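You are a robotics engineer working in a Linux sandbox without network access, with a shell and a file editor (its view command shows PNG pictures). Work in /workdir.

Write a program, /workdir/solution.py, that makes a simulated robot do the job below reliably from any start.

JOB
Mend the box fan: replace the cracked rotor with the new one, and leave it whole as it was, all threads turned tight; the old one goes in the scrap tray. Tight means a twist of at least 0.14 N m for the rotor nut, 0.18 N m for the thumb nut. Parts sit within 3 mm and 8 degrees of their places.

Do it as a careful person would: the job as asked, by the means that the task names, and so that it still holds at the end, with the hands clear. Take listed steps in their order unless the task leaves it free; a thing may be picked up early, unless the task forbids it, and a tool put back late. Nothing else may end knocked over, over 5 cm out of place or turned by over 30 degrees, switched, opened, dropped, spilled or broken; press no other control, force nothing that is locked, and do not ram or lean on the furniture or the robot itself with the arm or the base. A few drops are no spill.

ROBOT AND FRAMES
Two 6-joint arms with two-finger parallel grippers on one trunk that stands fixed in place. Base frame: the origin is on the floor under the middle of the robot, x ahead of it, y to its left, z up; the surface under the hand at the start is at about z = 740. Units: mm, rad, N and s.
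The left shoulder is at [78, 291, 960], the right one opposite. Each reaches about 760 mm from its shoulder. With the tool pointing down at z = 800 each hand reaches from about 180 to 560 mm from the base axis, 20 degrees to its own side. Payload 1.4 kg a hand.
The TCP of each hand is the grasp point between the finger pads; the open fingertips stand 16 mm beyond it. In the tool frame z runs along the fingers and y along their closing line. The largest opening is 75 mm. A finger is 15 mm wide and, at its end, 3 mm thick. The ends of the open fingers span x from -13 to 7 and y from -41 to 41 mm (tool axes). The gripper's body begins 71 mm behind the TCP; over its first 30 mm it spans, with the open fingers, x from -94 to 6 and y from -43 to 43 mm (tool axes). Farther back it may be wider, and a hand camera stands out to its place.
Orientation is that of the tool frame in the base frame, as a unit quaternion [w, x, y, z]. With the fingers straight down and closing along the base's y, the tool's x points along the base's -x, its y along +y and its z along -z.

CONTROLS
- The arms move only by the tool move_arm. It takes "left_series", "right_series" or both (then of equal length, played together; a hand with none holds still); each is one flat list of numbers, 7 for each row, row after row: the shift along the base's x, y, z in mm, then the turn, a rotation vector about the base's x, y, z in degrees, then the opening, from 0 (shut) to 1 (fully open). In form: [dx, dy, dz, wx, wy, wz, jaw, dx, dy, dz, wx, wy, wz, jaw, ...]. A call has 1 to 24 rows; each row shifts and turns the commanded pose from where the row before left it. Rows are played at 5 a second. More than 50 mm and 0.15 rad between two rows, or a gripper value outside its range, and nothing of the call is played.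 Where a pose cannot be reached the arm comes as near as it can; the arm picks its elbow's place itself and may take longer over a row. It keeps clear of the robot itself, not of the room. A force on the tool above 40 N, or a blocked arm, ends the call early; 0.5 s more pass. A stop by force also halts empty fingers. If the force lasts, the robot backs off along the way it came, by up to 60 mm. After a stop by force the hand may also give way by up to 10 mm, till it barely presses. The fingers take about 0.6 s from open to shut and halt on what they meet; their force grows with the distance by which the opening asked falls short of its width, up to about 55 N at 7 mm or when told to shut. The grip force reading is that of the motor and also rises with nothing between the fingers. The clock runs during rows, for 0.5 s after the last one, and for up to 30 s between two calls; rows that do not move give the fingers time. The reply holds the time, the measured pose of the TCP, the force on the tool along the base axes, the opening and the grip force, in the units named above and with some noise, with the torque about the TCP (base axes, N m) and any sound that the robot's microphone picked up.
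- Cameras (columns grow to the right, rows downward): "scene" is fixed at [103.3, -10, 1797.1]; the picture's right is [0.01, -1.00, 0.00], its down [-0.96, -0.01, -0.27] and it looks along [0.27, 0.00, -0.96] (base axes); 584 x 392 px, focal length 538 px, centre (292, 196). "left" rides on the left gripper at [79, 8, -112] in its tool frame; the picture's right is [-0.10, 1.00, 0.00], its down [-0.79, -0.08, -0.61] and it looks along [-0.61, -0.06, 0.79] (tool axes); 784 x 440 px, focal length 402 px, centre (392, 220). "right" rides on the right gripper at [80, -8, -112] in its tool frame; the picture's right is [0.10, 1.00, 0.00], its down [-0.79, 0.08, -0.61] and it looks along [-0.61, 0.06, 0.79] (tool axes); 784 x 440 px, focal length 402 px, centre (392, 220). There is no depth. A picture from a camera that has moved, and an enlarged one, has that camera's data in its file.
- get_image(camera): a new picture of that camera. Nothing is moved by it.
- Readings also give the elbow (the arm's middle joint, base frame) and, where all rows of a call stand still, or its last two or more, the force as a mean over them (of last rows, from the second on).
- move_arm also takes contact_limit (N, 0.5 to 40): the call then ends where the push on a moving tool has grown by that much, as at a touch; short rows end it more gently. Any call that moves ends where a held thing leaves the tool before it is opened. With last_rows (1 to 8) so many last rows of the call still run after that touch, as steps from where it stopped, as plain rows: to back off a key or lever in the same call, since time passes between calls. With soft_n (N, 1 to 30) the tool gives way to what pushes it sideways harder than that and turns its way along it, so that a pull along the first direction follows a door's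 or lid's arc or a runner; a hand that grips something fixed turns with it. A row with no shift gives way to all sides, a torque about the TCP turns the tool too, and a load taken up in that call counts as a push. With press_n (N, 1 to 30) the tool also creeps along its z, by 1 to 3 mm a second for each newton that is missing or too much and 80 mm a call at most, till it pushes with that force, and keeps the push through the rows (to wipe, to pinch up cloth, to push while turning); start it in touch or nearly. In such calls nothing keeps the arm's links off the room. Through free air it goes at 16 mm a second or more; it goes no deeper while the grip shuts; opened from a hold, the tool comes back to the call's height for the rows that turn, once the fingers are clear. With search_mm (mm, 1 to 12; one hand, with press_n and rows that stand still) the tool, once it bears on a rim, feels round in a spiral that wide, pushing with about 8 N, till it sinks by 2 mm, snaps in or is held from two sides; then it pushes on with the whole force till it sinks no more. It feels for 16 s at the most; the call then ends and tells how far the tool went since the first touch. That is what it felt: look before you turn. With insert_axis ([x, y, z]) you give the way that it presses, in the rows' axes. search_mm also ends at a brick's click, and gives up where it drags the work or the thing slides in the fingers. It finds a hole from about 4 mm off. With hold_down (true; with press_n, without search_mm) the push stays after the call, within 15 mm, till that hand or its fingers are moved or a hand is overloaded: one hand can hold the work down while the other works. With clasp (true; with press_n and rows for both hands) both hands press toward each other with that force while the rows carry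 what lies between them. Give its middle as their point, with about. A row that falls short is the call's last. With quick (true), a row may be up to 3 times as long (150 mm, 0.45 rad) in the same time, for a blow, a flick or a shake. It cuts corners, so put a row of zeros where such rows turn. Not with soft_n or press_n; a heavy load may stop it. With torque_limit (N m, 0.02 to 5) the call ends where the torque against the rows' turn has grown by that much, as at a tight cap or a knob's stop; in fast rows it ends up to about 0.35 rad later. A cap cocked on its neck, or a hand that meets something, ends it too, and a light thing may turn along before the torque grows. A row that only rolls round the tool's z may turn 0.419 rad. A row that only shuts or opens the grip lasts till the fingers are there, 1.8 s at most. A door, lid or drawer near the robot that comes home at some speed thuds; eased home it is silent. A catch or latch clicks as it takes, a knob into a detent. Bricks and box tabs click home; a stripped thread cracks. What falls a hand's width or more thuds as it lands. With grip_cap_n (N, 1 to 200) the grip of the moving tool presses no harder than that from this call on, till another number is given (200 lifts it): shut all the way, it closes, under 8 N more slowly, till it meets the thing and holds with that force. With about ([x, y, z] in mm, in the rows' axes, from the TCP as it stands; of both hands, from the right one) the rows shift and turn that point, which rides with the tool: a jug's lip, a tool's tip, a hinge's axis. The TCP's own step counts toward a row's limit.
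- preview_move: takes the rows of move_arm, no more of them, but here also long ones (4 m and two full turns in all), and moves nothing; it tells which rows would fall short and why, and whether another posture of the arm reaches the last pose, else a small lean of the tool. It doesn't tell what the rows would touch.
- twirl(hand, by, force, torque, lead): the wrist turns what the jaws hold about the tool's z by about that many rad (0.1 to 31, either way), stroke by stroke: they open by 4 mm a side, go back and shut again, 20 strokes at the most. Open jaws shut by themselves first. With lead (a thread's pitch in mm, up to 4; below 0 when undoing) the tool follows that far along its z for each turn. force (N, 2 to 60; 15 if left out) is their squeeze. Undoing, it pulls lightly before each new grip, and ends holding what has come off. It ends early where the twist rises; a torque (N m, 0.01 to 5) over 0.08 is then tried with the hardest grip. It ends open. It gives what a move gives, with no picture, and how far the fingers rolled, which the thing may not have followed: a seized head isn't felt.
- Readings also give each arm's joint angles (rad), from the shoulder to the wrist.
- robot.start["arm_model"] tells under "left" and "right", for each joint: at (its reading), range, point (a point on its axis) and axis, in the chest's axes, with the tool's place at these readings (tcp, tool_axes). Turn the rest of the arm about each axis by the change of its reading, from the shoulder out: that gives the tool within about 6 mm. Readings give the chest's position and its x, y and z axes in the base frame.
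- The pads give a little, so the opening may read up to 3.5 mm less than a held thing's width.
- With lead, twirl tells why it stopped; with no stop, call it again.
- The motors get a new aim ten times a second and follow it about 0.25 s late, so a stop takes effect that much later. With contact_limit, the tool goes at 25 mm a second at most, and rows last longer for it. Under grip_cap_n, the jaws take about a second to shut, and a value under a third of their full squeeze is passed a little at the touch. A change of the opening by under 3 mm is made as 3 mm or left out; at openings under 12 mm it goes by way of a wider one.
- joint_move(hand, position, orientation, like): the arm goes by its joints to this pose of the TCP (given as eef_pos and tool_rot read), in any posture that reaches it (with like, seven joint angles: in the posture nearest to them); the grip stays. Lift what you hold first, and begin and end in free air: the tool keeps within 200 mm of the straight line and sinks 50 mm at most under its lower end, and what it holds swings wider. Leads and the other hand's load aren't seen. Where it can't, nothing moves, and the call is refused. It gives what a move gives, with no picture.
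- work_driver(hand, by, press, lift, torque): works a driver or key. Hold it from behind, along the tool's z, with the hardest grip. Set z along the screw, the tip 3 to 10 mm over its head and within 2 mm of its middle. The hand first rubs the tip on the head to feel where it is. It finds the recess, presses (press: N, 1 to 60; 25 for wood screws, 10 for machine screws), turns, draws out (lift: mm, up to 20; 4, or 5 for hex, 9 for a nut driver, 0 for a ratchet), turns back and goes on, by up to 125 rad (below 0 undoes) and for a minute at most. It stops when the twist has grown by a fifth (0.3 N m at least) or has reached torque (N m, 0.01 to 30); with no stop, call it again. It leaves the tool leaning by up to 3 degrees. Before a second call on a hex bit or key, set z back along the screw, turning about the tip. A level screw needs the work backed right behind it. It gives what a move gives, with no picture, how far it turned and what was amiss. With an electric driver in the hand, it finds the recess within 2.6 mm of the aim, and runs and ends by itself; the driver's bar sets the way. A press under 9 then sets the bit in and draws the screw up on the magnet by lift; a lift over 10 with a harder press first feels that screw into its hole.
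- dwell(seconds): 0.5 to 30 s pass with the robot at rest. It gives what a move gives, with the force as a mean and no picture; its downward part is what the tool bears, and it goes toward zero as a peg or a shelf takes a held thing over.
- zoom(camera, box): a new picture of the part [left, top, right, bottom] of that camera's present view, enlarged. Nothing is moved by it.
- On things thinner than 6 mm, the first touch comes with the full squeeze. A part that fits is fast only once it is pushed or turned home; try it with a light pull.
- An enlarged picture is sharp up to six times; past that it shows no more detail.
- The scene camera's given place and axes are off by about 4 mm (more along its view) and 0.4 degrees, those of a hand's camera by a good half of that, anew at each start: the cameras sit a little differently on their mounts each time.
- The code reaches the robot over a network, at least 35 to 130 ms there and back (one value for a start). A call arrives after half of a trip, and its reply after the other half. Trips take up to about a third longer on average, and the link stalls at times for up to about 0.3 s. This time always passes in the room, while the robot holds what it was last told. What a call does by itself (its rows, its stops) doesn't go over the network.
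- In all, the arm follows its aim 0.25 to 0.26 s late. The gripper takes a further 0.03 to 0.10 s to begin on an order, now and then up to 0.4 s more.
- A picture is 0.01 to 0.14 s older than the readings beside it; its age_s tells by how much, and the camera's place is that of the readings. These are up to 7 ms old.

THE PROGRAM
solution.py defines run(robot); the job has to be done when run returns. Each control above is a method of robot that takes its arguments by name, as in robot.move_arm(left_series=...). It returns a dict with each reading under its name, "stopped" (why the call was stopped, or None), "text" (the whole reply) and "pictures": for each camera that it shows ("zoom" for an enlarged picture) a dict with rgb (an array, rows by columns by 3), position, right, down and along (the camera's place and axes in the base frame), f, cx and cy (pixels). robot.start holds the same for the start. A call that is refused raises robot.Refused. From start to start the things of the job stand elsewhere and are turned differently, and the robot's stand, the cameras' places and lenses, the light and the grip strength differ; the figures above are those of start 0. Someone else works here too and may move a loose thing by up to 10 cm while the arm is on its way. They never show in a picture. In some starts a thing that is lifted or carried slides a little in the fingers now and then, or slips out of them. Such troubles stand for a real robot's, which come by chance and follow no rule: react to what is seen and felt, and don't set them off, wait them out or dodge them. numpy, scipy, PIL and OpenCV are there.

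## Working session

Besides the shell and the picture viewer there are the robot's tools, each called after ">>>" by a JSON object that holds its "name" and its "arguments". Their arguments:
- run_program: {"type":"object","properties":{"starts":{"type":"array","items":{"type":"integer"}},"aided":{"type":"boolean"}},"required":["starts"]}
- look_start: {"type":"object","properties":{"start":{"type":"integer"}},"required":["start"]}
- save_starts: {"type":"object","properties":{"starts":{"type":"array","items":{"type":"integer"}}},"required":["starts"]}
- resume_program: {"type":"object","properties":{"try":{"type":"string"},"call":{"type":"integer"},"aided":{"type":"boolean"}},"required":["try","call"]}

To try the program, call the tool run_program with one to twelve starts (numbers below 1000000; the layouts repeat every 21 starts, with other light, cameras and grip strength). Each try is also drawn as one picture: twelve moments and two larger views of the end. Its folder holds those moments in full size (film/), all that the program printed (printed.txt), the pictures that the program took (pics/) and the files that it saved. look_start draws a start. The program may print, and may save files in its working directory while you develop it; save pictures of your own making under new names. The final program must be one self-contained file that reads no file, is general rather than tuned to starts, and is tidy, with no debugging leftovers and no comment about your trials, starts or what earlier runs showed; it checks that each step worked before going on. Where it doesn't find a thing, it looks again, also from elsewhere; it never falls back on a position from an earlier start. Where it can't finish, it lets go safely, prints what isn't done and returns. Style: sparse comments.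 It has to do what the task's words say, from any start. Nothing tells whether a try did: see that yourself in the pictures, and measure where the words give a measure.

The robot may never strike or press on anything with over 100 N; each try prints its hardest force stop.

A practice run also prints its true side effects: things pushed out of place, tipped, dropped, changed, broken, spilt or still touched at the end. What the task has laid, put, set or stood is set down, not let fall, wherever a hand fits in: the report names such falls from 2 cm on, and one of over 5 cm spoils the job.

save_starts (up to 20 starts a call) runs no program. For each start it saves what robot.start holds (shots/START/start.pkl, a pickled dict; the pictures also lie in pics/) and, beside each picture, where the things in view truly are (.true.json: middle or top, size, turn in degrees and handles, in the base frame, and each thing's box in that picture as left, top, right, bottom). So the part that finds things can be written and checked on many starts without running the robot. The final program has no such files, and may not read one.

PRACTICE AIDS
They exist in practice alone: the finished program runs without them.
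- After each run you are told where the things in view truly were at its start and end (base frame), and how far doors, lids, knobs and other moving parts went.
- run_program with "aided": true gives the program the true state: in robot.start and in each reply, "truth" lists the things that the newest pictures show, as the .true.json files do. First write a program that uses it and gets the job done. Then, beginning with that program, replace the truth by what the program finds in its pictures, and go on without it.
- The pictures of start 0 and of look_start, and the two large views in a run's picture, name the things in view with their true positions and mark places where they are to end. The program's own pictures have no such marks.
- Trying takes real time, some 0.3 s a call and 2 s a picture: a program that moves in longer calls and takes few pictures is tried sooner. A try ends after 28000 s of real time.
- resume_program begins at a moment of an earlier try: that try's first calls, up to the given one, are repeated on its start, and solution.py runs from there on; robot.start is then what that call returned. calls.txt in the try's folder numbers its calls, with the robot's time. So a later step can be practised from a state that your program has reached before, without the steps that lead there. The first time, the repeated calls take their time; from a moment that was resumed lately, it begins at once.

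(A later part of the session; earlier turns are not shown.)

```bash
cd /workdir && cat src/c_arm.py
```

```text
# ---------------------------------------------------------------- the arms

GRIP = Pose([-1.5, 0, 10])
FULL_GAP = 75.0
CARRY_HEIGHT = TABLE + 122
CAMERA_LEAST_X, CAMERA_LEAST_RADIUS = 178.0, 150.0
TOUCH = 10.0


def aim(point, yaw, pitch):
    """Pose of the grip point, the fingers down and the wrist leaning by pitch toward the camera's side."""
    return Pose(point, spin(yaw) @ rot([0, -np.radians(pitch), 0]) @ np.diag([-1.0, 1, -1]))


def tool_yaw(pose):
    return heading(pose.R[:, 1]) - 90


def hand_shape(gap):
    """Points on the outside of the open fingers, the gripper's body and the camera."""
    front, back = [[6, 3, 17], [6, 8, -12], [6, 26, -56]], [[-9, 3, 12], [-30, 6, -12], [-55, 8, -40]]
    finger = np.vstack([np.linspace(a, b, 9) for edge in (front, back) for a, b in zip(edge, edge[1:])])
    finger = np.vstack([finger, finger * [1, 0, 1]]) + [0, gap / 2, 0]
    body = block(np.linspace(-94, 6, 6), np.linspace(-48, 48, 6), (-68,))
    camera = block((-24, 24), (-28, 0, 28), (-24, 24)) + CAMERA_MOUNT.t * [1, 0, 1]
    return np.vstack([finger, finger * [1, -1, 1], body, camera]) - GRIP.t


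class Chain:
    """Kinematics of one arm, up to the grip point."""

    def __init__(self, start, side):
        model = start["arm_model"][side]
        chest = Pose(start["chest position"], np.array(start["chest axes"]).T)
        self.used = [i for i, (low, high) in enumerate(model["range"]) if high > low]
        self.home = np.array(model["at"])[self.used]
        self.limits = np.array(model["range"])[self.used]
        self.points = chest(model["point"])[self.used]
        self.axes = unit(np.array(model["axis"])[self.used] @ chest.R.T)
        self.grip = chest @ Pose(model["tcp"], rot(rotvec(np.array(model["tool_axes"]).T))) @ GRIP

    def forward(self, joints):
        """The grip's pose and its Jacobian."""
        link, axes, points = Pose(), [], []
        for axis, point, turn in zip(self.axes, self.points, rot(self.axes * (joints - self.home)[:, None])):
            axes.append(link.R @ axis)
            points.append(link(point))
            link = link @ Pose(point - turn @ point, turn)
        pose = link @ self.grip
        return pose, np.vstack([np.cross(axes, pose.t - points).T, np.transpose(axes)])

    def inverse(self, goal, joints):
        scale = np.array([1, 1, 1, 200, 200, 200])
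        for _ in range(30):
            pose, jacobian = self.forward(joints)
            miss, jacobian = pose.step_to(goal, pose.t) * scale, jacobian * scale[:, None]
            if np.linalg.norm(miss) < 0.1:
                break
            step = np.linalg.solve(jacobian.T @ jacobian + 25 * np.eye(6), jacobian.T @ miss)
            joints = joints + step / max(1, np.abs(step).max() / 0.4)
        inside = (joints > self.limits[:, 0] + 0.08).all() and (joints < self.limits[:, 1] - 0.08).all()
        return joints, np.linalg.norm(miss) < 0.5 and inside and joints[2] > 0.6


class Drift:
    """Kalman filter of how the true grip pose, taken against the fan's case, differs from the reading.

    States: offset, slope and play of each joint; shift of the tool; shift and turn of the base; the case's slack.
    """

    PLAY = np.radians([0.2, 0.12, 0.15, 0.15, 0.15, 0.2])
    SLACK = np.array([0.7, 0.7, np.radians(0.5)])
    MIDDLE = np.array([0.7, 0.7, 1.3, 1.1, 1.57, 0.5])

    def __init__(self, chain):
        self.chain, self.last, self.pivot = chain, chain.home, np.zeros(3)
        self.state = np.zeros(28)
        self.cov = self.first_cov = np.diag(np.concatenate([
            np.radians([1.5, 1.5, 1.5, 2.5, 2, 3] + [0.3] * 6), self.PLAY,
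            [1, 1, 1, 20, 20, 5, np.radians(3)], self.SLACK]) ** 2)

    def doubt(self):
        self.cov = self.cov + 0.15 * self.first_cov

    def memory(self, joints):
        return np.exp(-np.abs(joints - self.last) / 0.25)

    def correct(self, reading, joints):
        """The likely true pose, and its slopes by the states."""
        offset, slope, play, tool, base, slack = np.split(self.state, [6, 12, 18, 21, 25])
        lever = joints - self.MIDDLE
        plain, _ = self.chain.forward(joints)
        bent, jacobian = self.chain.forward(joints + offset + slope * lever + play * self.memory(joints))
        pose = Pose(reading.t + bent.t - plain.t + bent.R @ tool, bent.R @ plain.R.T @ reading.R)
        pose = pose.nudged(np.array([*(base[:2] + slack[:2]), base[2], 0, 0, base[3] + slack[2]]), self.pivot)
        frame = np.column_stack([np.eye(6, 3), np.concatenate([np.cross(UP, pose.t - self.pivot), UP])])
        slopes = [jacobian, jacobian * lever, jacobian, np.eye(6, 3) @ bent.R, frame, frame[:, [0, 1, 3]]]
        return pose, np.hstack(slopes)

    def advance(self, reading, joints):
        """Let play and slack wander; returns the covariance of the pose."""
        keep = np.concatenate([np.ones(12), self.memory(joints), np.ones(7), np.full(3, 0.85)])
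        size = np.concatenate([np.zeros(12), self.PLAY, np.zeros(7), self.SLACK])
        self.state, self.last = self.state * keep, joints
        self.cov = self.cov * np.outer(keep, keep) + np.diag((1.1 - keep ** 2) * size ** 2)
        slopes = self.correct(reading, joints)[1]
        return slopes @ self.cov @ slopes.T

    def learn(self, reading, joints, seen, seen_cov):
        for _ in range(3):
            pose, slopes = self.correct(reading, joints)
            prior = slopes @ self.cov @ slopes.T
            gain = self.cov @ slopes.T @ np.linalg.inv(prior)
            self.state = self.state + gain @ pose.step_to(seen, pose.t)
        shrink = np.eye(28) - gain @ slopes
        self.cov = shrink @ self.cov @ shrink.T + gain @ seen_cov @ gain.T


class Hand:
    def __init__(self, robot, side):
        self.robot, self.side, self.mirror = robot, side, 1 if side == "left" else -1
        self.chain = Chain(robot.start, side)
        self.drift = Drift(self.chain)
        flip = np.diag([1, self.mirror, 1])
        self.mount = Pose(flip @ CAMERA_MOUNT.t, flip @ CAMERA_MOUNT.R @ np.diag([self.mirror, 1, 1]))
        self.read(robot.start)
        self.command, self.asked_gap = self.reading, FULL_GAP
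        self.gain, self.resting, self.barred = None, False, []
        self.part, self.hold, self.pitch = None, None, None

    def read(self, reply):
        w, x, y, z = reply[self.side + "_tool_rot"]
        self.reading = Pose(reply[self.side + "_eef_pos"], Rotation.from_quat([x, y, z, w]).as_matrix()) @ GRIP
        self.joints = np.array(reply[self.side + "_joint angles"])[self.chain.used]
        self.gap, self.squeeze = reply[self.side + "_opening"], reply[self.side + "_grasp_force"]

    @property
    def pose(self):
        return self.drift.correct(self.reading, self.joints)[0]

    @property
    def camera(self):
        return self.eye(self.pose)

    def eye(self, grip):
        return grip @ GRIP.inverse() @ self.mount

    def bearing(self, point):
        return heading(point - self.chain.points[0])

    def distance(self, point):
        return apart(point, self.chain.points[0])

    def grips(self, part):
        least = part.height - 4 if part.toppled else part.width - 2.5
        return self.squeeze > 8 and least < self.gap < part.width + 2.5

    def load(self):
        """The solids of the held part."""
        return [(self.pose @ self.hold)(solid) for solid in self.part.solids] if self.part else []

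    def solve(self, goal, joints=None):
        """The reading at which the grip is truly at the goal, its joints, and whether the arm can go there."""
        reading = goal
        if joints is None:
            joints = self.chain.inverse(aim(goal.t, self.bearing(goal.t), 20), self.chain.home)[0]
        for _ in range(3):
            joints, fine = self.chain.inverse(reading, joints)
            error = self.drift.correct(reading, joints)[0] @ reading.inverse()
            reading = error.inverse() @ goal
        camera = self.eye(reading).t
        fine = fine and camera[0] > CAMERA_LEAST_X and self.distance(camera) > CAMERA_LEAST_RADIUS
        barred = any(apart(goal.t, pose.t) < 25 and (goal @ pose.inverse()).angle < 12 for pose in self.barred)
        return reading, joints, fine and not barred

    def comes_down(self, goal):
        """Whether the hand can work at a pose, with the elbow well bent, and rise straight from it."""
        if self.distance(goal.t) > 640:
            return False
        _, joints, fine = self.solve(goal)
        return fine and joints[2] > 0.85 and self.solve(Pose(at_height(goal.t, CARRY_HEIGHT), goal.R), joints)[2]

    def sweep(self, point, pitch):
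        """The range of yaw through which the tool can turn about an upright axis."""
        middle, ends = self.bearing(point), []
        for side in (-1, 1):
            reach = 0
            for step in (54, 27, 14, 7, 4):
                reach += step * self.comes_down(aim(point, middle + side * (reach + step), pitch))
            ends.append(middle + side * reach)
        return ends

    def path(self, start, goal, step=45.0, turn=8.0):
        yaws = [self.bearing(p.t) + wrap(tool_yaw(p) - self.bearing(p.t)) for p in (start, goal)]
        lean = spin(-yaws[0]) @ start.R
        bend = rotvec(spin(-yaws[1]) @ goal.R @ lean.T)
        angle = np.hypot(yaws[1] - yaws[0], np.degrees(np.linalg.norm(bend)))
        count = int(np.ceil(max(np.linalg.norm(goal.t - start.t) / step, angle / turn, 0.5)))
        return [Pose(start.t + s * (goal.t - start.t), spin(yaws[0] + s * (yaws[1] - yaws[0])) @ rot(s * bend) @ lean)
                for s in np.arange(1, count + 1) / count]

    def play(self, steps, **options):
        """Play poses and finger gaps. Returns whether a limit given in the options ended the move."""
        rows, joints = [], self.joints
        for step in steps:
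            move, count = np.zeros(6), 1
            if isinstance(step, Pose):
                goal, joints, _ = self.solve(step, joints)
                before, after = self.command @ GRIP.inverse(), goal @ GRIP.inverse()
                move = before.step_to(after, before.t) * np.repeat([1, 180 / np.pi], 3)
                count = int(max(np.linalg.norm(move[:3]) / 49, np.linalg.norm(move[3:]) / 8.5)
                            / (3 if options.get("quick") else 1)) + 1
                self.command = goal
            else:
                self.asked_gap = step
            rows += [[*(move / count), self.asked_gap / FULL_GAP]] * count
        self.resting = False
        for first in range(0, len(rows), 24):
            options[self.side + "_series"] = np.ravel(rows[first:first + 24]).tolist()
            reply = self.robot.move_arm(**options)
            self.read(reply)
            reason = reply["stopped"] or ("a pose is out of reach" if "out of reach" in reply["text"] else "")
            if reason:
                self.command, self.asked_gap = self.reading, rows[first][6] * FULL_GAP
                if "was asked" in reason or "torque" in reason:
                    return True
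                if "out of reach" in reply["text"]:
                    self.barred += [self.pose, *[step for step in steps if isinstance(step, Pose)][-1:]]
                raise Trouble(reason)
            if re.search(self.side + r" [a-z ]*leant", reply["text"]):
                raise Trouble(f"the {self.side} arm touches something")
        return False

    def go(self, goal, step=45.0, **options):
        return self.play(self.path(self.pose, goal, step, 22 if options.get("quick") else 8), **options)

    def feel(self, goal, step, limit=TOUCH):
        """Go gently; returns whether something stopped the tool. Friction fakes a touch, but not twice in a place."""
        stops = []
        while self.go(goal, step, contact_limit=limit):
            stops.append(self.pose.t)
            if len(stops) > 5 or len(stops) > 1 and np.linalg.norm(stops[-1] - stops[-2]) < 1.5:
                return True
        return False

    def straddle(self, goal, part):
        """Lower the open fingers round a part."""
        if self.feel(goal, 5, 1.4 * TOUCH) and self.pose.t[2] > goal.t[2] + 4:
            raise Trouble(f"the fingers did not get round the {part.name}")

    def route(self, *stops):
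        """The poses on the way through the stops, and how many of them the arm can't reach."""
        poses, joints, misses = [], self.joints, 0
        for a, b in zip((self.pose, *stops), stops):
            if np.linalg.norm(a.step_to(b, a.t)) > 1e-3:
                poses += self.path(a, b, 45, 8 if self.part else 20)
        for pose in poses:
            _, joints, fine = self.solve(pose, joints)
            misses += not fine
        return poses, misses

    def travel(self, goal, gap=None):
        """Up, across and down to a pose in free air, at an easy pitch on the way if need be."""
        poses, _ = self.route(goal)
        if apart(self.pose.t, goal.t) > 12 or abs(wrap(tool_yaw(self.pose) - tool_yaw(goal))) > 10:
            self.rise()
            high = goal + UP * max(0, CARRY_HEIGHT - goal.t[2])
            first, last = (aim(pose.t + 10 * UP, tool_yaw(pose), 15) for pose in (self.pose, high))
            routes = [self.route(*detour, high, goal) for detour in ([], [first], [last], [first, last])]
            poses, _ = min(routes, key=lambda route: route[1])
        self.play(([] if gap in (None, self.asked_gap) else [gap]) + poses, quick=not self.part)
        self.catch_up(0.5)

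    def peer(self, point, yaw, pitch):
        """Go to a high point, leaning more than asked if need be; returns whether it is within reach."""
        for more in (0, 5, 10, 15, 25):
            if self.solve(aim(point, yaw, pitch + more))[2]:
                self.travel(aim(point, yaw, pitch + more))
                return True
        return False

    def catch_up(self, share):
        """Take the lag of the free tool into account from now on."""
        self.command = self.command.nudged(share * self.command.step_to(self.reading, self.command.t), self.command.t)

    def settle(self, goal, within=0.6, tries=4):
        """Work off the lag; returns whether there was none to begin with."""
        for count in range(tries):
            shift, turn = np.split(self.pose.step_to(goal, goal.t), 2)
            if max(apart(shift, 0), abs(shift[2]) / 2, 70 * np.linalg.norm(turn)) < within:
                return count == 0
            self.catch_up(0.7)
            self.go(goal)
        return False

    def rise(self):
        if self.pose.t[2] < CARRY_HEIGHT - 5:
            self.go(Pose(at_height(self.pose.t, CARRY_HEIGHT), self.pose.R))

    def let_go(self):
        gap, self.part = self.part.width + (11 if self.part.mounted else 18), None
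        self.play([gap, gap])

    def rest(self):
        if not self.resting:
            self.travel(aim([330, 335 * self.mirror, TABLE + 270], 0, 15))
            self.resting = True

    def look(self, fingers=False):
        self.read(self.robot.dwell(seconds=0.5))
        view = View(self.robot.get_image(camera=self.side)["pictures"][self.side], self.camera, self.gain)
        self.gain = view.gain
        if not fingers:
            mask_fingers(view, self.mount, self.gap, self.mirror)
        return view

    def calibrate(self):
        """Find from the fingers' outline how the camera sits on its mount."""
        view = self.look(fingers=True)
        view.camera = self.mount
        fit = Fit(view, lambda eye: finger_edges(self.gap, self.mirror), Pose(), spread([2.5] * 3, [0.17] * 3),
                  self.mount.t, reaches=(22, 14, 8, 4, 2, 2))
        if fit.share > 0.6:
            self.mount = fit.pose.inverse() @ self.mount
        return fit.share > 0.6
```

```bash
cd /workdir && cat src/d_scene.py
```

```text
# ---------------------------------------------------------------- what stands where

LOOKOUTS = [(340, 120, 200, -15, -8), (330, 330, 200, 0, -8), (400, 360, 200, 15, 5), (400, 250, 220, -35, 0)]


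class Scene:
    """The fan, its parts and the bare table, as far as the hand cameras have seen them."""

    def __init__(self, robot, hands):
        self.robot, self.hands = robot, hands
        self.thumb_nuts = [ThumbNut(f"{rank} thumb nut", DARK, stud + 63 * UP)
                           for rank, stud in zip(("first", "second", "third", "fourth"), STUDS)]
        self.guard = Guard("guard", GREEN, 60 * UP)
        self.rotor_nut = RotorNut("rotor nut", ORANGE, 43.7 * UP)
        self.old_rotor = Rotor("cracked rotor", BROWN, 22 * UP)
        self.new_rotor = Rotor("new rotor", PALE, 22 * UP, mounted=False)
        self.tray = Tray("scrap tray", RED, mounted=False)
        self.parts = [*self.thumb_nuts, self.guard, self.rotor_nut, self.old_rotor, self.new_rotor, self.tray]
        self.fan = None
        self.bare = np.zeros(GRID.shape[:2], bool)

    def seat(self, part):
        return self.fan(part.seat + UP * part.rise)

    def held(self):
        return [hand.part for hand in self.hands if hand.part]

    def lying(self):
        return [part for part in self.parts if not (part.mounted or part.lost or part in self.held())]

    def alone(self, hand):
        for other_hand in self.hands:
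            if other_hand is not hand:
                other_hand.rest()

    def lookouts(self, hands=None):
        """Visit high poses from which the whole table shows."""
        for hand in hands or self.hands:
            self.alone(hand)
            for x, y, z, yaw, pitch in LOOKOUTS:
                if hand.peer([x, y * hand.mirror, TABLE + z], yaw * hand.mirror, pitch):
                    yield hand

    # ------------------------------------------------------------ the fan

    def fan_model(self, eye):
        return fan_edges(eye, hole=self.guard in self.lying())

    def hunt(self, view, expected, cov, pivot):
        """Fit the fan from starts all round the expected pose."""
        def fit_from(start):
            return Fit(view, self.fan_model, expected, cov, pivot, start, (12, 8, 5, 3, 2, 2))

        fit = best(map(fit_from, (expected, align(view, fan_patches, [expected], 80))))
        for radius in (7, 3.5):
            if fit.share < 0.85:
                fit = best([fit, *(fit_from(fit.pose + view.camera.R @ shift) for shift in ring(radius, 0, 6))])
        return fit

    def spot_fan(self, hand):
        view = hand.look()
        for place in view.spots(GREEN, TABLE + CASE_TOP, 85, (110, 140), 3, 0.1):
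            rough = align(view, fan_patches, [standing(at_height(place, TABLE), yaw) for yaw in range(-90, 90, 10)], 48)
            fit = self.hunt(view, rough, spread([15] * 3, [5, 5, 8]), rough.t)
            if fit.share > 0.72 and fit.good > 110:
                level = fit.pose.nudged(np.concatenate([np.zeros(3), np.cross(fit.pose.R[:, 2], UP)]), hand.pose.t)
                self.fan = standing(at_height(level.t, TABLE), level.yaw)
                for each in self.hands:
                    each.drift.pivot = self.fan.t
                for part in self.parts:
                    if part.mounted:
                        part.pose = standing(self.seat(part), self.fan.yaw)
                return True
        return False

    def find_fan(self):
        if not any(map(self.spot_fan, itertools.chain(self.hands, self.lookouts()))):
            raise Trouble("the fan is nowhere to be seen")

    def look(self, hand):
        """Take a picture; where the fan shows in it, correct the hand's pose by it."""
        view = hand.look()
        cov = hand.drift.advance(hand.reading, hand.joints)
        view.camera, pose = hand.camera, hand.pose
        hidden = [nut.pose(solid) for nut in self.thumb_nuts if nut.mounted for solid in nut.solids]
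        rest = view.without(hidden + hand.load())
        fit = Fit(rest, self.fan_model, self.fan, cov, pose.t)
        if fit.share < 0.82 and fit.visible > 30:
            far = self.hunt(rest, self.fan, cov + spread([6] * 3, [1.5] * 3), pose.t)
            fit = best([fit, Fit(rest, self.fan_model, self.fan, cov, pose.t, far.pose)])
            if far.share > 0.75 and far.good > max(40 if far.share > 0.9 else 60, 1.1 * fit.good):
                hand.drift.doubt()
                fit = far
        view.shows_fan = (fit.share > 0.72 and fit.good > 35) or (fit.share > 0.55 and fit.good > 70)
        if view.shows_fan:
            hand.drift.learn(hand.reading, hand.joints, self.fan @ fit.pose.inverse() @ pose, fit.cov)
            view.camera = hand.camera
        return view

    def sight(self, hand):
        view = self.look(hand)
        if not view.shows_fan:
            raise Trouble("the fan is not where it was")
        return view

    def gauge(self, view, nut):
        """How far a nut stands over its seat, or None if it can't be made out."""
        expected = standing(self.seat(nut))
        cov = spread([0.3, 0.3, 3], [0.3, 0.3, 0.1])
        fit = Fit(view, nut.edges, expected, cov, expected.t, reaches=(12, 6, 3, 2, 2))
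        if view.shows_fan and fit.share > 0.5 and fit.good > 15:
            return nut.rise + fit.pose.t[2] - expected.t[2]
        return None

    # ------------------------------------------------------------ loose things

    def screens(self, eye, point):
        """The solids of the fan and the tray, where they may stand between the eye and a point outside them."""
        solids = []
        for pose, solid in ((self.fan, FAN_BOX), (self.tray.pose, self.tray.solids[0])):
            if pose is not None:
                here, there = (SIDES @ pose.inverse()(each) > solid[:, 0].max() for each in (point, eye))
                if here.any() and not (here & there).any():
                    solids.append(pose(solid))
        return solids

    def match(self, view, part, poses, span):
        """Fit a part that lies about in one of the poses; None if it doesn't."""
        if part is not self.tray:
            view = view.without(self.screens(view.camera.t, poses[0].t))
        rough = align(view, part.patches, poses, span, 2 if part.radius < 20 else 4, slide=True)
        cov = spread([6, 6, 2.5], [0.7, 0.7, 12 if rough.tilt > 30 else 6 if part.period else 0.1])
        fit = best(Fit(view, part.edges, start, cov, start(UP * part.height / 2)) for start in (rough, poses[0]))
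        return fit if fit.share > part.enough and fit.good > 20 and np.trace(fit.cov[:2, :2]) < 8 else None

    def places(self, view, part):
        """Where something of a part's colour and size shows, apart from what is known."""
        height, inner, outer = part.mark
        known = [each for each in self.lying() if each is not part and each.tint is part.tint]
        return [place for place in view.without([self.fan(FAN_SOLID)]).spots(part.tint, TABLE + height, inner, outer)
                if all(apart(place, each.pose.t) > 20 for each in known)]

    def follow(self, view, part):
        """Update the pose of a loose thing that lies about where it did; returns the fit, if it does."""
        fit = self.match(view, part, [part.pose if part.toppled else standing(part.pose.t, part.pose.yaw)], 24)
        if fit:
            part.pose = fit.pose
        return fit

    def locate(self, view, part):
        """Look for a flat loose thing all over a view; returns the fit, if it shows there."""
        if not part.lost and (fit := self.follow(view, part)):
            return fit
        places = [(place, 0.8 * part.radius) for place in self.places(view, part)]
        for place, span in places + ([(part.pose.t, 200)] if part.pose else []):
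            for share in (1, 0.5):
                place = align(view, part.patches, part.rests(place), share * span, slide=True).t
            if fit := self.match(view, part, part.rests(place), 24):
                part.pose, part.lost = fit.pose, False
                return fit
        return None

    def examine(self, nut, place):
        """Tell from three sides how a nut lies at a place; returns whether it is there at all."""
        hand = min(self.hands, key=lambda each: each.distance(place))
        poses = [aim(at_height(place, CARRY_HEIGHT) - 70 * spin(yaw)[:, 0], yaw, 25)
                 for yaw in hand.bearing(place) + np.arange(-90, 91, 15)]
        poses = [pose for pose in poses if hand.solve(pose)[2]]
        poses = [pose for pose in poses if not any(covered(place[None], solid, hand.eye(pose).t, 8)[0]
                                                   for solid in self.screens(hand.eye(pose).t, place))] or poses
        if not poses:
            return False
        self.alone(hand)
        views = []
        for index in sorted({0, len(poses) // 2, len(poses) - 1}):
            hand.travel(poses[index])
            views.append(self.look(hand))
        guesses = [[fit for view in views if (fit := self.match(view, nut, [rest], 24))] for rest in nut.rests(place)]
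        scores = [sum(fit.share - 0.4 + 0.03 * (fit.pose.tilt < 30) for fit in fits) for fits in guesses]
        if max(scores) > 0.22 * len(views):
            nut.pose = best(guesses[np.argmax(scores)]).pose
            nut.lost, nut.toppled = False, nut.pose.tilt > 30
        return not nut.lost

    def overview(self):
        """A picture from the fixed camera, with the arms out of the way."""
        for hand in self.hands:
            hand.rest()
        picture = self.robot.get_image(camera="scene")["pictures"]["scene"]
        axes = np.array([picture[axis] for axis in ("right", "down", "along")])
        view = View(picture, Pose(picture["position"], rot(rotvec(axes.T))))
        rough = align(view, fan_patches, [self.fan], 24, 2)
        fit = Fit(view, self.fan_model, rough, spread([5] * 3, [0.3, 0.3, 3]), rough.t, reaches=(3, 2, 2))
        if fit.share > 0.4:
            view.camera = self.fan @ fit.pose.inverse() @ view.camera
        return view.without([solid for hand in self.hands for solid in hand.load()])

    def glances(self, place):
        """Views in which a lost thing may show, first from over the place where it was last."""
        hands = self.hands
        if place is not None:
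            hands = sorted(hands, key=lambda each: each.distance(place))
            hand, yaw = hands[0], hands[0].bearing(place)
            self.alone(hand)
            for back in (40, 110, -40):
                if hand.peer(at_height(place, TABLE + 170) - back * spin(yaw)[:, 0], yaw, 5):
                    yield self.look(hand).without(hand.load())
        yield self.overview()
        for hand in self.lookouts(hands):
            yield self.look(hand).without(hand.load())

    def reseated(self, part):
        """Whether a lost part sits in its place on the fan."""
        part.rise = part.travel
        seat = self.seat(part)
        hand = min(self.hands, key=lambda each: each.distance(seat))
        self.alone(hand)
        hand.peer(at_height(seat, CARRY_HEIGHT), hand.bearing(seat), 15)
        view, cov = self.look(hand), spread([1, 1, 1.5], [1, 1, 4 if part.period else 0.1])
        fit = best(Fit(view, part.edges, standing(seat, pose.yaw), cov, seat) for pose in part.rests(seat)[:8])
        if fit.share > part.enough and fit.good > 20 and np.linalg.norm(fit.pose.t - seat) < 3:
            part.pose, part.mounted, part.lost = standing(seat, fit.pose.yaw), True, False
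        return part.mounted

    def search(self, part):
        last, part.lost, tried = part.pose and part.pose(UP * part.height / 2), True, []
        if part.toppled and self.examine(part, last):
            return
        if last is not None and apart(last, self.seat(part)) < 30 and self.reseated(part):
            return
        for view in self.glances(last):
            if not part.travel and self.locate(view, part):
                return
            for place in self.places(view, part) if part.travel else []:
                if all(apart(place, each) > 15 for each in tried):
                    tried.append(place)
                    if self.examine(part, place):
                        return
        raise Trouble(f"the {part.name} is nowhere to be seen")

    def survey(self):
        found = {part: [] for part in (self.new_rotor, self.tray) if not part.mounted and part not in self.held()}
        for hand in self.lookouts():
            view = self.look(hand)
            self.bare |= view.chart(TABLE_TOP, TABLE)[0] > 0.5
            for part, fits in found.items():
                if fit := self.locate(view, part):
                    fits.append(fit)
                    part.pose = best(fits).pose

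    def inspect(self, view, hand):
        """Measure how the held part sits between the fingers; returns whether it could be made out."""
        part, grip = hand.part, hand.pose
        expected, axes = grip @ hand.hold, spin(tool_yaw(grip))
        cov = spread([1.5, 0.4, 1.5], [0.5, 2, 3 if part.period else 0.1], axes)
        fit = Fit(view, part.edges, expected, cov, grip.t)
        if fit.share < part.enough + 0.2:
            turned = [expected @ standing([0, 0, 0], share * part.period)
                      for share in (np.arange(-0.5, 0.5, 1 / 16) if part.period and fit.share < part.enough else [])]
            slid = [expected.nudged(np.concatenate([axes @ [x, 0, z], np.radians(tilt) * axes[:, 1]]), grip.t)
                    for x, z, tilt in itertools.product((-4, 0, 4), (-9, -4, 0), (-10, 0, 10))]
            rough = best(Fit(view, part.edges, pose, 4 * cov, grip.t, reaches=(8, 4, 2)) for pose in turned + slid)
            refit = Fit(view, part.edges, rough.pose, cov, grip.t)
            fit = refit if refit.good > 1.15 * fit.good else fit
        if fit.share > part.enough:
            hand.hold = grip.inverse() @ fit.pose
        part.pose = grip @ hand.hold
        return fit.share > part.enough

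    # ------------------------------------------------------------ room

    def room(self, but):
        """For each place of the grid, the distance to whatever isn't bare table."""
        local = np.abs(self.fan.inverse()(GRID))
        bare = cv2.morphologyEx(self.bare.astype(np.uint8), cv2.MORPH_CLOSE, np.ones((3, 3))) > 0
        bare &= (local[..., 0] > PLATE[0]) | (local[..., 1] > PLATE[1])
        for part in self.lying():
            if part is self.tray:
                bare &= np.abs(part.pose.inverse()(GRID)[..., :2]).max(-1) > part.half
            elif part is not but:
                bare &= apart(GRID, part.pose.t) > part.radius
        return CELL * cv2.distanceTransform(np.pad(bare, 1).astype(np.uint8), cv2.DIST_L2, 5)[1:-1, 1:-1]

    def clearance(self, grip, part):
        """How far a hand that opens just wide enough for the part stays from the other things."""
        points = grip(hand_shape(part.width + 10))
        local = np.abs(self.fan.inverse()(points))
        gaps = [(local - corner).max(1) for corner in ((PLATE[0], PLATE[1], 26), (CASE_HALF + 2, CASE_HALF + 2, 89))]
        for each in self.lying():
            local = each.pose.inverse()(points)
            if each is self.tray:
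                from_wall = np.abs(np.abs(local[:, :2]).max(1) - each.half + 2) - 3
                gaps.append(np.maximum(from_wall, local[:, 2] - each.height))
            elif each is not part:
                gaps.append(np.maximum(apart(local, 0) - each.radius, local[:, 2] - each.height))
        return np.min(gaps)

    def taken(self, view, spot, part, hand):
        """Whether something unforeseen shows where a part is to be set down; it is noted as not bare."""
        known = [each.pose(solid * 1.1) for each in self.lying() for solid in each.solids]
        known += [self.fan(FAN_SOLID), *hand.load(), part.pose(lathe((part.radius, 0), (part.radius, 4)))]
        match, seen = view.without(known).chart(BLUE, TABLE)
        strange = cv2.morphologyEx((seen & (match < 0.3)).astype(np.uint8), cv2.MORPH_OPEN, np.ones((5, 5))) > 0
        strange &= apart(GRID, spot) < part.radius + 15
        self.bare &= ~strange
        return strange.any()
```

```bash
cd /workdir && cat src/e_job.py; ls; ls runs/039_start310 runs/039_start310/pics | head -40
```

```text
# ---------------------------------------------------------------- turning nuts

PITCHES = (15, 20, 25, 30)
TABLE_PITCHES = (*PITCHES, 4, 38)
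LEANS = (38, 32, 26)


def facing(hand, point, pitch, fan):
    """The yaw within reach at which a hand over a point of the fan sees most of it."""
    bearing = hand.bearing(point)
    best = heading(fan.t - point) if apart(fan.t, point) > 20 else bearing
    yaws = sorted(bearing + np.arange(-75, 76, 15), key=lambda yaw: abs(wrap(yaw - best)))
    return next((yaw for yaw in yaws if hand.comes_down(aim(point, yaw, pitch))), bearing)


class Turner:
    """A hand that turns one nut stroke by stroke; sense 1 undoes it, -1 does it up."""

    def __init__(self, scene, nut, sense):
        self.scene, self.nut = scene, nut
        point = scene.seat(nut) + UP * nut.grip
        options = [(hand, pitch, hand.sweep(point, pitch)) for hand in scene.hands for pitch in PITCHES]
        self.hand, self.pitch, ends = max(
            options, key=lambda o: o[2][1] - o[2][0] - 4 * o[1] - 0.1 * o[0].distance(point))
        self.start, self.end = ends[::sense]
        self.span = abs(self.end - self.start) / 360
        if self.span < 0.1:
            raise Trouble(f"the {nut.name} is out of reach")
        self.open, self.bias = nut.width + 11, 0.0

    def at(self, yaw, lift=0.0):
        return aim(self.scene.seat(self.nut) + UP * (self.nut.grip + lift), yaw, self.pitch)

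    def arc(self, start, end, step, feed=0.0):
        shares = np.linspace(0, 1, int(abs(end - start) / step) + 2)[1:]
        return [self.at(start + s * (end - start), s * feed) for s in shares]

    def arrive(self):
        hand, scene = self.hand, self.scene
        scene.alone(hand)
        high = CARRY_HEIGHT - self.at(0).t[2]
        first = facing(hand, self.at(0).t, self.pitch, scene.fan)
        hand.travel(self.at(first, high), self.open)
        scene.sight(hand)
        hand.go(self.at(first, 20), quick=True)
        for yaw in (self.end, self.start):
            hand.go(self.at(yaw, 20), quick=True)
            scene.look(hand)
        hand.settle(self.at(self.start, 20), 1.0)
        hand.straddle(self.at(self.start), self.nut)
        hand.settle(self.at(self.start), 1.0)
        seen = scene.gauge(scene.look(hand), self.nut)
        if seen is not None and abs(seen - self.nut.rise) < 1.5:
            self.bias = seen - self.nut.rise

    def gauge(self):
        """Correct the counted height of the nut by the one that is seen."""
        seen = self.scene.gauge(self.scene.look(self.hand), self.nut)
        if seen is not None and abs(seen - self.bias - self.nut.rise) > 1.0:
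            self.shift(seen - self.bias - self.nut.rise)
        return seen

    def shift(self, change):
        self.nut.rise = float(np.clip(self.nut.rise + change, 0, self.nut.travel))
        self.nut.pose = standing(self.scene.seat(self.nut))

    def stroke(self, step=22, turns=None, squeeze=None, **options):
        """Shut, turn, open and go back. Returns whether the twist stopped the turn."""
        hand, nut = self.hand, self.nut
        end = self.end if turns is None else self.start + (self.end - self.start) * min(1, turns / self.span)
        feed = np.clip(nut.rise + (end - self.start) / 360, 0, nut.travel) - nut.rise
        turn = self.arc(self.start, end, step, feed)
        steps = [nut.width - (squeeze or nut.squeeze), *turn, turn[-1]]
        if not options:
            self.shift(feed)
            hand.play([*steps, self.open, *self.arc(end, self.start, 22)], quick=True)
            stopped = False
        else:
            stopped = hand.play(steps, quick=True, **options)
            end = self.start + wrap(tool_yaw(hand.pose) - (self.start + end) / 2) + (end - self.start) / 2
            self.shift((end - self.start) / 360)
            hand.play([hand.pose, self.open, *self.arc(end, self.start, 22)], quick=True)
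        hand.catch_up(0.3)
        return stopped


# ---------------------------------------------------------------- the job

class Job:
    def __init__(self, robot):
        self.hands = [Hand(robot, "left"), Hand(robot, "right")]
        self.scene = Scene(robot, self.hands)

    def steps(self):
        scene = self.scene
        steps = [("look over the table", self.prepare, None)]
        for part in (*scene.thumb_nuts, scene.guard, scene.rotor_nut):
            steps.append((f"take off the {part.name}", self.take_off, part))
        steps.append(("lay the cracked rotor in the scrap tray", self.scrap, scene.old_rotor))
        for part in (scene.new_rotor, scene.rotor_nut, scene.guard, *(scene.thumb_nuts[k] for k in (0, 2, 1, 3))):
            steps.append((f"fit the {part.name}", self.put_on, part))
        return steps

    def prepare(self, _):
        for hand in self.hands:
            hand.calibrate()
        self.scene.find_fan()
        for hand in self.hands:
            self.scene.look(hand)
        self.scene.survey()

    def holder(self, part):
        return next((hand for hand in self.hands if hand.part is part), None)

    # ------------------------------------------------------------ planning

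    def stances(self, point, pitches=PITCHES):
        """Hands and pitches that reach a point, the easiest first."""
        options = [(hand, pitch) for hand in self.hands for pitch in pitches
                   if any(hand.comes_down(aim(point, hand.bearing(point) + off, pitch)) for off in (0, 60, -60))]
        return sorted(options, key=lambda o: o[0].distance(point) + 8 * abs(o[1] - PITCHES[0]))

    def yaw_for(self, hand, pitch, point, part, yaws=None, least=9.0):
        """A yaw at which a hand can come down on a point, well clear of other things if it can be; or None."""
        if yaws is None:
            yaws = hand.bearing(point) + np.array(sorted(range(-105, 106, 15), key=abs))
        room = {yaw: 12 if part.mounted else min(12, self.scene.clearance(aim(point, yaw, pitch), part))
                for yaw in yaws if abs(wrap(yaw - hand.bearing(point))) <= 115}
        ranked = sorted(room, key=room.get, reverse=True)
        return next((yaw for yaw in ranked if room[yaw] > least and hand.comes_down(aim(point, yaw, pitch))), None)

    def grip_yaw(self, hand, pitch, part, least):
        fan, yaws = self.scene.fan, None
        if part is self.scene.guard:
            usual = part.pose.yaw + hand.bearing(fan.t) - fan.yaw - wrap(hand.bearing(fan.t) - fan.yaw - 45, 90)
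            yaws = [usual + quarter + off for off in (0, 20, -20) for quarter in (0, 90, -90, 180)]
        elif part.mounted:
            return facing(hand, part.handle, pitch, fan)
        elif part.toppled and part.pose.tilt < 150:
            head = heading(part.pose.R[:, 2])
            yaws = [head + quarter + off for off in (0, 15, -15, 30, -30) for quarter in (90, -90, 180, 0)]
        return self.yaw_for(hand, pitch, part.handle, part, yaws, least)

    def righting_grip(self, nut):
        """Hand, pitch, yaw and final pitch that bring a toppled nut nearer to upright; or None."""
        tilt, hands = nut.pose.tilt, sorted(self.hands, key=lambda hand: hand.distance(nut.handle))
        head = heading(nut.pose.R[:, 2]) + (np.array([0, 10, -10]) if tilt < 150 else np.arange(0, 360, 30))
        for lean, hand, side in itertools.product(LEANS, hands, (-1, 1)):
            yaw = self.yaw_for(hand, side * lean, nut.handle, nut, head + 90 + 90 * side, 2)
            last = -side * min(LEANS[0], tilt - lean)
            if yaw is not None and self.free_spot(nut, [(hand, last)]):
                return hand, side * lean, yaw, last
        return None

    def awkwardness(self, part, hands):
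        """For each place of the grid, how ill it suits to park a part there."""
        spare, ahead = self.scene.room(part) - part.radius, GRID[..., 0]
        cost = 3 * np.maximum(ahead - self.scene.fan.t[0] - 40, 0) + 4 * np.maximum(330 - ahead, 0)
        for hand in hands:
            cost += 2 * np.maximum(np.abs(hand.distance(GRID) - 350) - 80, 0)
        return np.where((spare > part.margin) & (ahead >= 290), cost - 3 * np.minimum(spare, 45), np.inf)

    def free_spot(self, part, stances):
        """A bare place for a part that all the stances can reach, with the yaw for the first; or None."""
        guard = self.scene.guard
        cost = self.awkwardness(part, [hand for hand, _ in stances]) + apart(GRID, self.scene.seat(part))
        if guard.mounted and part is not guard:
            sites = np.min([self.awkwardness(guard, [hand]) for hand in self.hands], 0)
            kept_for_guard = cheapest(sites - apart(GRID, guard.pose.t))
            cost[apart(GRID, kept_for_guard) < guard.radius + guard.margin + part.radius + CELL] += 500
        loose = copy.copy(part)
        loose.mounted = False
        for _ in range(12):
            if np.isfinite(cost.min()):
                spot = cheapest(cost) + UP * TABLE
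                yaws = [self.yaw_for(hand, pitch, spot + UP * part.grip, loose) for hand, pitch in stances]
                if None not in yaws:
                    return spot, yaws[0]
                cost[apart(GRID, spot) < 30] = np.inf
        return None

    # ------------------------------------------------------------ picking and placing

    def pick(self, part, hand, pitch, yaw):
        scene = self.scene

        def over(height):
            return aim(part.handle + UP * height, yaw, pitch)

        def refresh():
            if part.mounted:
                scene.sight(hand)
                return
            before, leeway = part.handle, min(25, 0.6 * part.radius)
            part.lost = not scene.follow(scene.look(hand), part) or apart(before, part.handle) > leeway
            if part.lost:
                raise Trouble(f"the {part.name} is not where it was")

        scene.alone(hand)
        gap = part.width + (11 if part.mounted else np.clip(2 * scene.clearance(over(0), part) + 4, 10, 24))
        if apart(hand.pose.t, part.pose.t) > 4 or hand.pose.t[2] > over(10).t[2]:
            hand.travel(over(max(50, CARRY_HEIGHT - over(0).t[2]) if part.mounted else 50), gap)
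            refresh()
            hand.go(over(22))
            refresh()
            hand.settle(over(22), 1.0)
            hand.straddle(over(0), part)
        else:
            hand.go(over(0), quick=True)
        refresh()
        hand.settle(over(0))
        hand.play([(part.height if part.toppled else part.width) - part.squeeze] * 2)
        if not hand.grips(part):
            part.mounted, part.lost = False, True
            raise Trouble(f"the fingers missed the {part.name}")
        grip = hand.pose
        across = grip.R[:, 1]
        hand.part, hand.pitch = part, pitch
        hand.hold = grip.inverse() @ (part.pose + across * (across @ (grip.t - part.handle)))
        if part.mounted:
            self.draw_off(hand)
        else:
            hand.go(grip + UP * 25)
            self.check_hold(hand, scene.look(hand))

    def draw_off(self, hand):
        """Lift a part off the fan, after a short pull has shown that the case doesn't come along."""
        part, grip = hand.part, hand.pose
        fast = hand.feel(grip + UP * 6, 3, 1.5 * TOUCH)
        view = self.scene.look(hand)
        fast = fast or (part.travel and (not view.shows_fan or hand.pose.t[2] < grip.t[2] + 2))
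        if fast or hand.feel(grip + UP * (part.stem + 6), 5, 1.5 * TOUCH):
            hand.go(grip)
            hand.let_go()
            part.rise = max(0, part.rise - 0.5)
            raise Trouble(f"the {part.name} is still fast")
        part.mounted = False
        self.check_hold(hand, self.scene.sight(hand))

    def check_hold(self, hand, view):
        if not hand.grips(hand.part):
            raise Trouble(f"the {hand.part.name} slipped out of the fingers")
        self.scene.inspect(view, hand)

    def carrying(self, hand, point, yaw):
        """The pose of the grip that holds its part on a point, upright or as nearly as the hand can lean."""
        if hand.part.toppled:
            grip = aim(point, yaw, hand.pitch)
            return grip + UP * (point[2] - hand.part.lowest(grip @ hand.hold))
        grip = hand.hold.inverse()
        return standing(point, yaw - tool_yaw(grip)) @ grip

    def set_down(self, hand, spot, yaw):
        part = hand.part
        hand.go(self.carrying(hand, spot + UP * 12, yaw))
        self.check_hold(hand, self.scene.look(hand))
        hand.catch_up(1)
        touched = hand.feel(self.carrying(hand, spot - UP * 10, yaw), 3)
        pose = hand.pose @ hand.hold
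        if touched and part.lowest(pose) > spot[2] + 9:
            self.scene.bare &= apart(GRID, spot) > 10
            raise Trouble(f"something is in the way of the {part.name}")
        part.pose = standing(at_height(pose.t, part.lowest(pose)), pose.yaw)
        hand.let_go()

    def park(self, hand, others=()):
        scene, part = self.scene, hand.part
        place = self.free_spot(part, [(hand, hand.pitch), *others])
        if not place:
            scene.survey()
            part.margin *= 0.6
            raise Trouble(f"there is no room for the {part.name}")
        spot, yaw = place
        hand.travel(self.carrying(hand, at_height(spot, TABLE + 55), yaw))
        view = scene.look(hand)
        self.check_hold(hand, view)
        if scene.taken(view, spot, part, hand):
            raise Trouble(f"the place for the {part.name} is taken")
        self.set_down(hand, spot, yaw)

    def insert(self, hand):
        scene, part = self.scene, hand.part
        part.rise = part.travel
        seat = scene.seat(part)
        yaw = facing(hand, seat + UP * part.grip, hand.pitch, scene.fan)

        def over(height, offset=0.0):
            askew = wrap(yaw - tool_yaw(hand.hold.inverse()) - scene.fan.yaw, 90) if part is scene.guard else 0
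            return self.carrying(hand, seat + UP * height + spin(yaw)[:, 0] * offset, yaw - askew)

        hand.travel(Pose(at_height(over(0).t, CARRY_HEIGHT), over(0).R))
        self.check_hold(hand, scene.sight(hand))
        for offset in (0, 0, 1.5, -1.5, 3, -3):
            hand.go(over(part.stem + 4, offset))
            for _ in range(4):
                self.check_hold(hand, scene.sight(hand))
                if hand.settle(over(part.stem + 4, offset), 0.5):
                    break
            hand.feel(over(-2, offset), 4)
            self.check_hold(hand, scene.sight(hand))
            if part.pose.t[2] < seat[2] + 2.5:
                part.mounted, part.pose = True, standing(seat, part.pose.yaw)
                hand.let_go()
                return
        self.park(hand)
        raise Trouble(f"the {part.name} does not go on")

    # ------------------------------------------------------------ steps

    def loosen(self, nut):
        turner = Turner(self.scene, nut, 1)
        turner.arrive()
        for count in range(int(3 * nut.travel / turner.span)):
            if nut.rise < nut.travel:
                turner.stroke(squeeze=None if nut.rise else 7)
                if count % 3 == 2:
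                    turner.gauge()
            else:
                for _ in range(round(0.6 / turner.span)):
                    turner.stroke()
                turner.gauge()
                if nut.rise == nut.travel:
                    return turner.hand, turner.pitch
        raise Trouble(f"the {nut.name} does not come loose")

    def tighten(self, nut):
        turner = Turner(self.scene, nut, -1)
        turner.arrive()
        limit, squeeze = nut.twist + 0.14, None
        for count in range(int(3 * nut.travel / turner.span)):
            if nut.rise > turner.span + 0.6:
                turner.stroke()
                if count % 3 == 1:
                    turner.gauge()
            elif turner.stroke(10, None, squeeze, torque_limit=limit):
                turner.gauge()
                if nut.rise < 1 and turner.stroke(4, 0.1, squeeze, torque_limit=limit):
                    return
            elif turner.gauge() is not None and nut.rise == 0 and count > nut.travel / turner.span + 1:
                squeeze = 8
        raise Trouble(f"the {nut.name} does not get tight")

    def take_out(self, part, wanted):
        """Have a hand hold a part of the fan, in a stance that suits what comes next."""
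        if part.lost or part.toppled:
            self.scene.search(part)
        if part.toppled and (grip := self.righting_grip(part)):
            hand, pitch, yaw, last = grip
            self.pick(part, hand, pitch, yaw)
            hand.pitch = last
            return
        stances = self.stances(part.handle, PITCHES if part.mounted else TABLE_PITCHES)
        if part.mounted and part.travel:
            stances.insert(0, self.loosen(part))
        for least in (1, -2, -6):
            options = [(hand, pitch, self.grip_yaw(hand, pitch, part, least)) for hand, pitch in stances]
            if options := [option for option in options if option[2] is not None]:
                self.pick(part, *next((option for option in options if wanted(*option[:2])), options[0]))
                return
        raise Trouble(f"the {part.name} is out of reach")

    def take_off(self, part):
        if not self.holder(part):
            self.take_out(part, lambda hand, pitch: self.free_spot(part, [(hand, pitch)]))
        self.park(self.holder(part))

    def bring(self, part, point):
        """Have the part in a hand that reaches a point, passing it over the table if need be."""
        stances = self.stances(point + UP * part.grip)
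        for _ in range(6):
            if not self.holder(part):
                self.take_out(part, lambda *stance: stance in stances)
            hand = self.holder(part)
            if (hand, hand.pitch) in stances and not part.toppled:
                return hand
            self.park(hand, [] if part.toppled else stances[:1])
        raise Trouble(f"the {part.name} can't be brought to its place")

    def watch_tray(self, hand):
        """Look at the tray from where a held rotor leaves its near rim in view."""
        tray = self.scene.tray
        before, yaw = tray.pose.t, hand.bearing(tray.pose.t)
        for back in (70, 0):
            if hand.peer(at_height(before, TABLE + 135) - back * spin(yaw)[:, 0], yaw, 0):
                break
        view = self.scene.look(hand)
        if hand.part:
            self.check_hold(hand, view)
        tray.lost = not self.scene.locate(view.without(hand.load()), tray)
        if tray.lost or apart(before, tray.pose.t) > 25:
            raise Trouble("the scrap tray is not where it was")
        return view

    def scrap(self, rotor):
        scene, tray = self.scene, self.scene.tray
        if tray.lost:
            scene.search(tray)
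        hand = self.bring(rotor, tray.pose.t)
        self.watch_tray(hand)
        spot = tray.pose(UP * tray.floor)
        yaw = self.yaw_for(hand, hand.pitch, spot + UP * rotor.grip, rotor, least=1)
        if yaw is None:
            raise Trouble("the scrap tray is out of reach")
        hand.travel(self.carrying(hand, spot + UP * 60, yaw))
        view = scene.look(hand)
        self.check_hold(hand, view)
        fit = scene.match(view.without(hand.load()), tray, [tray.pose], 24)
        if not fit or apart(fit.pose.t, spot) > 12:
            raise Trouble("the scrap tray has shifted")
        self.set_down(hand, spot, yaw)
        rotor.lost = not scene.locate(self.watch_tray(hand), rotor)
        if rotor.lost or np.abs(tray.pose.inverse()(rotor.pose.t)).max() > tray.half - rotor.radius:
            raise Trouble("the cracked rotor does not lie in the tray")

    def put_on(self, part):
        if not part.mounted:
            self.insert(self.bring(part, self.scene.fan(part.seat)))
        if part.travel:
            self.tighten(part)

    def recover(self):
        """After trouble: note what has left the fingers, and get the hands into free air."""
        for hand in self.hands:
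            hand.play([hand.asked_gap])
            part = hand.part
            if part and part.mounted:
                hand.part = None
            elif part and not hand.grips(part):
                hand.part, part.pose, part.lost = None, hand.pose @ hand.hold, True
            if not hand.part and hand.asked_gap < FULL_GAP:
                hand.play([hand.pose, min(FULL_GAP, hand.gap + 10)])
            hand.rise()

    def attempt(self, action, part):
        """Repeat a step until it has worked; no error may keep the robot from letting go safely."""
        for count in range(10):
            try:
                if count:
                    self.recover()
                action(part)
                return True
            except Exception as trouble:
                print("Trouble:", trouble)
        return False

    def withdraw(self, _):
        self.recover()
        for hand in self.hands:
            if hand.part:
                self.park(hand)
            hand.rest()


def run(robot):
    job = Job(robot)
    steps = job.steps()
    while steps and job.attempt(*steps[0][1:]):
        steps.pop(0)
    job.attempt(job.withdraw, None)
    print("Not done: " + "; ".join(step[0] for step in steps) if steps else "The fan is mended.")
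ba.py
blade.py
build.sh
dev.py
dims.py
ed.py
exp1.py
fanfit.py
fing.pkl
fing.py
hooks.py
kin.py
mont.py
old
pics
reach.py
replay.py
repstat.py
runs
shots
solution.py
src
start0
t1.py
t10.py
t11.py
t12.py
t13.py
t14.py
t15.py
t16.py
t17.py
t18.py
t19.py
t2.py
t20.py
t21.py
t22.py
t23.py
t24.py
t25.py
t26.py
t27.py
t28.py
t29.py
t3.py
t4.py
t5.py
t6.py
t7.py
t8.py
t9.py
tight.py
tr.sh
view
runs/039_start310:
calls.txt
film
film.png
log.pkl
pics
printed.txt
solution.py
state_0.pkl
state_147.pkl
state_205.pkl
state_266.pkl
state_297.pkl
state_356.pkl
state_36.pkl
state_373.pkl
state_392.pkl
state_420.pkl
state_436.pkl
state_452.pkl
state_468.pkl
state_484.pkl
state_500.pkl
state_516.pkl
state_528.pkl
state_91.pkl
trace.txt

runs/039_start310/pics:
000_left.json
000_left.png
000_right.json
000_right.png
000_scene.json
000_scene.png
002_left.json
002_left.png
004_right.json
004_right.png
006_left.json
```

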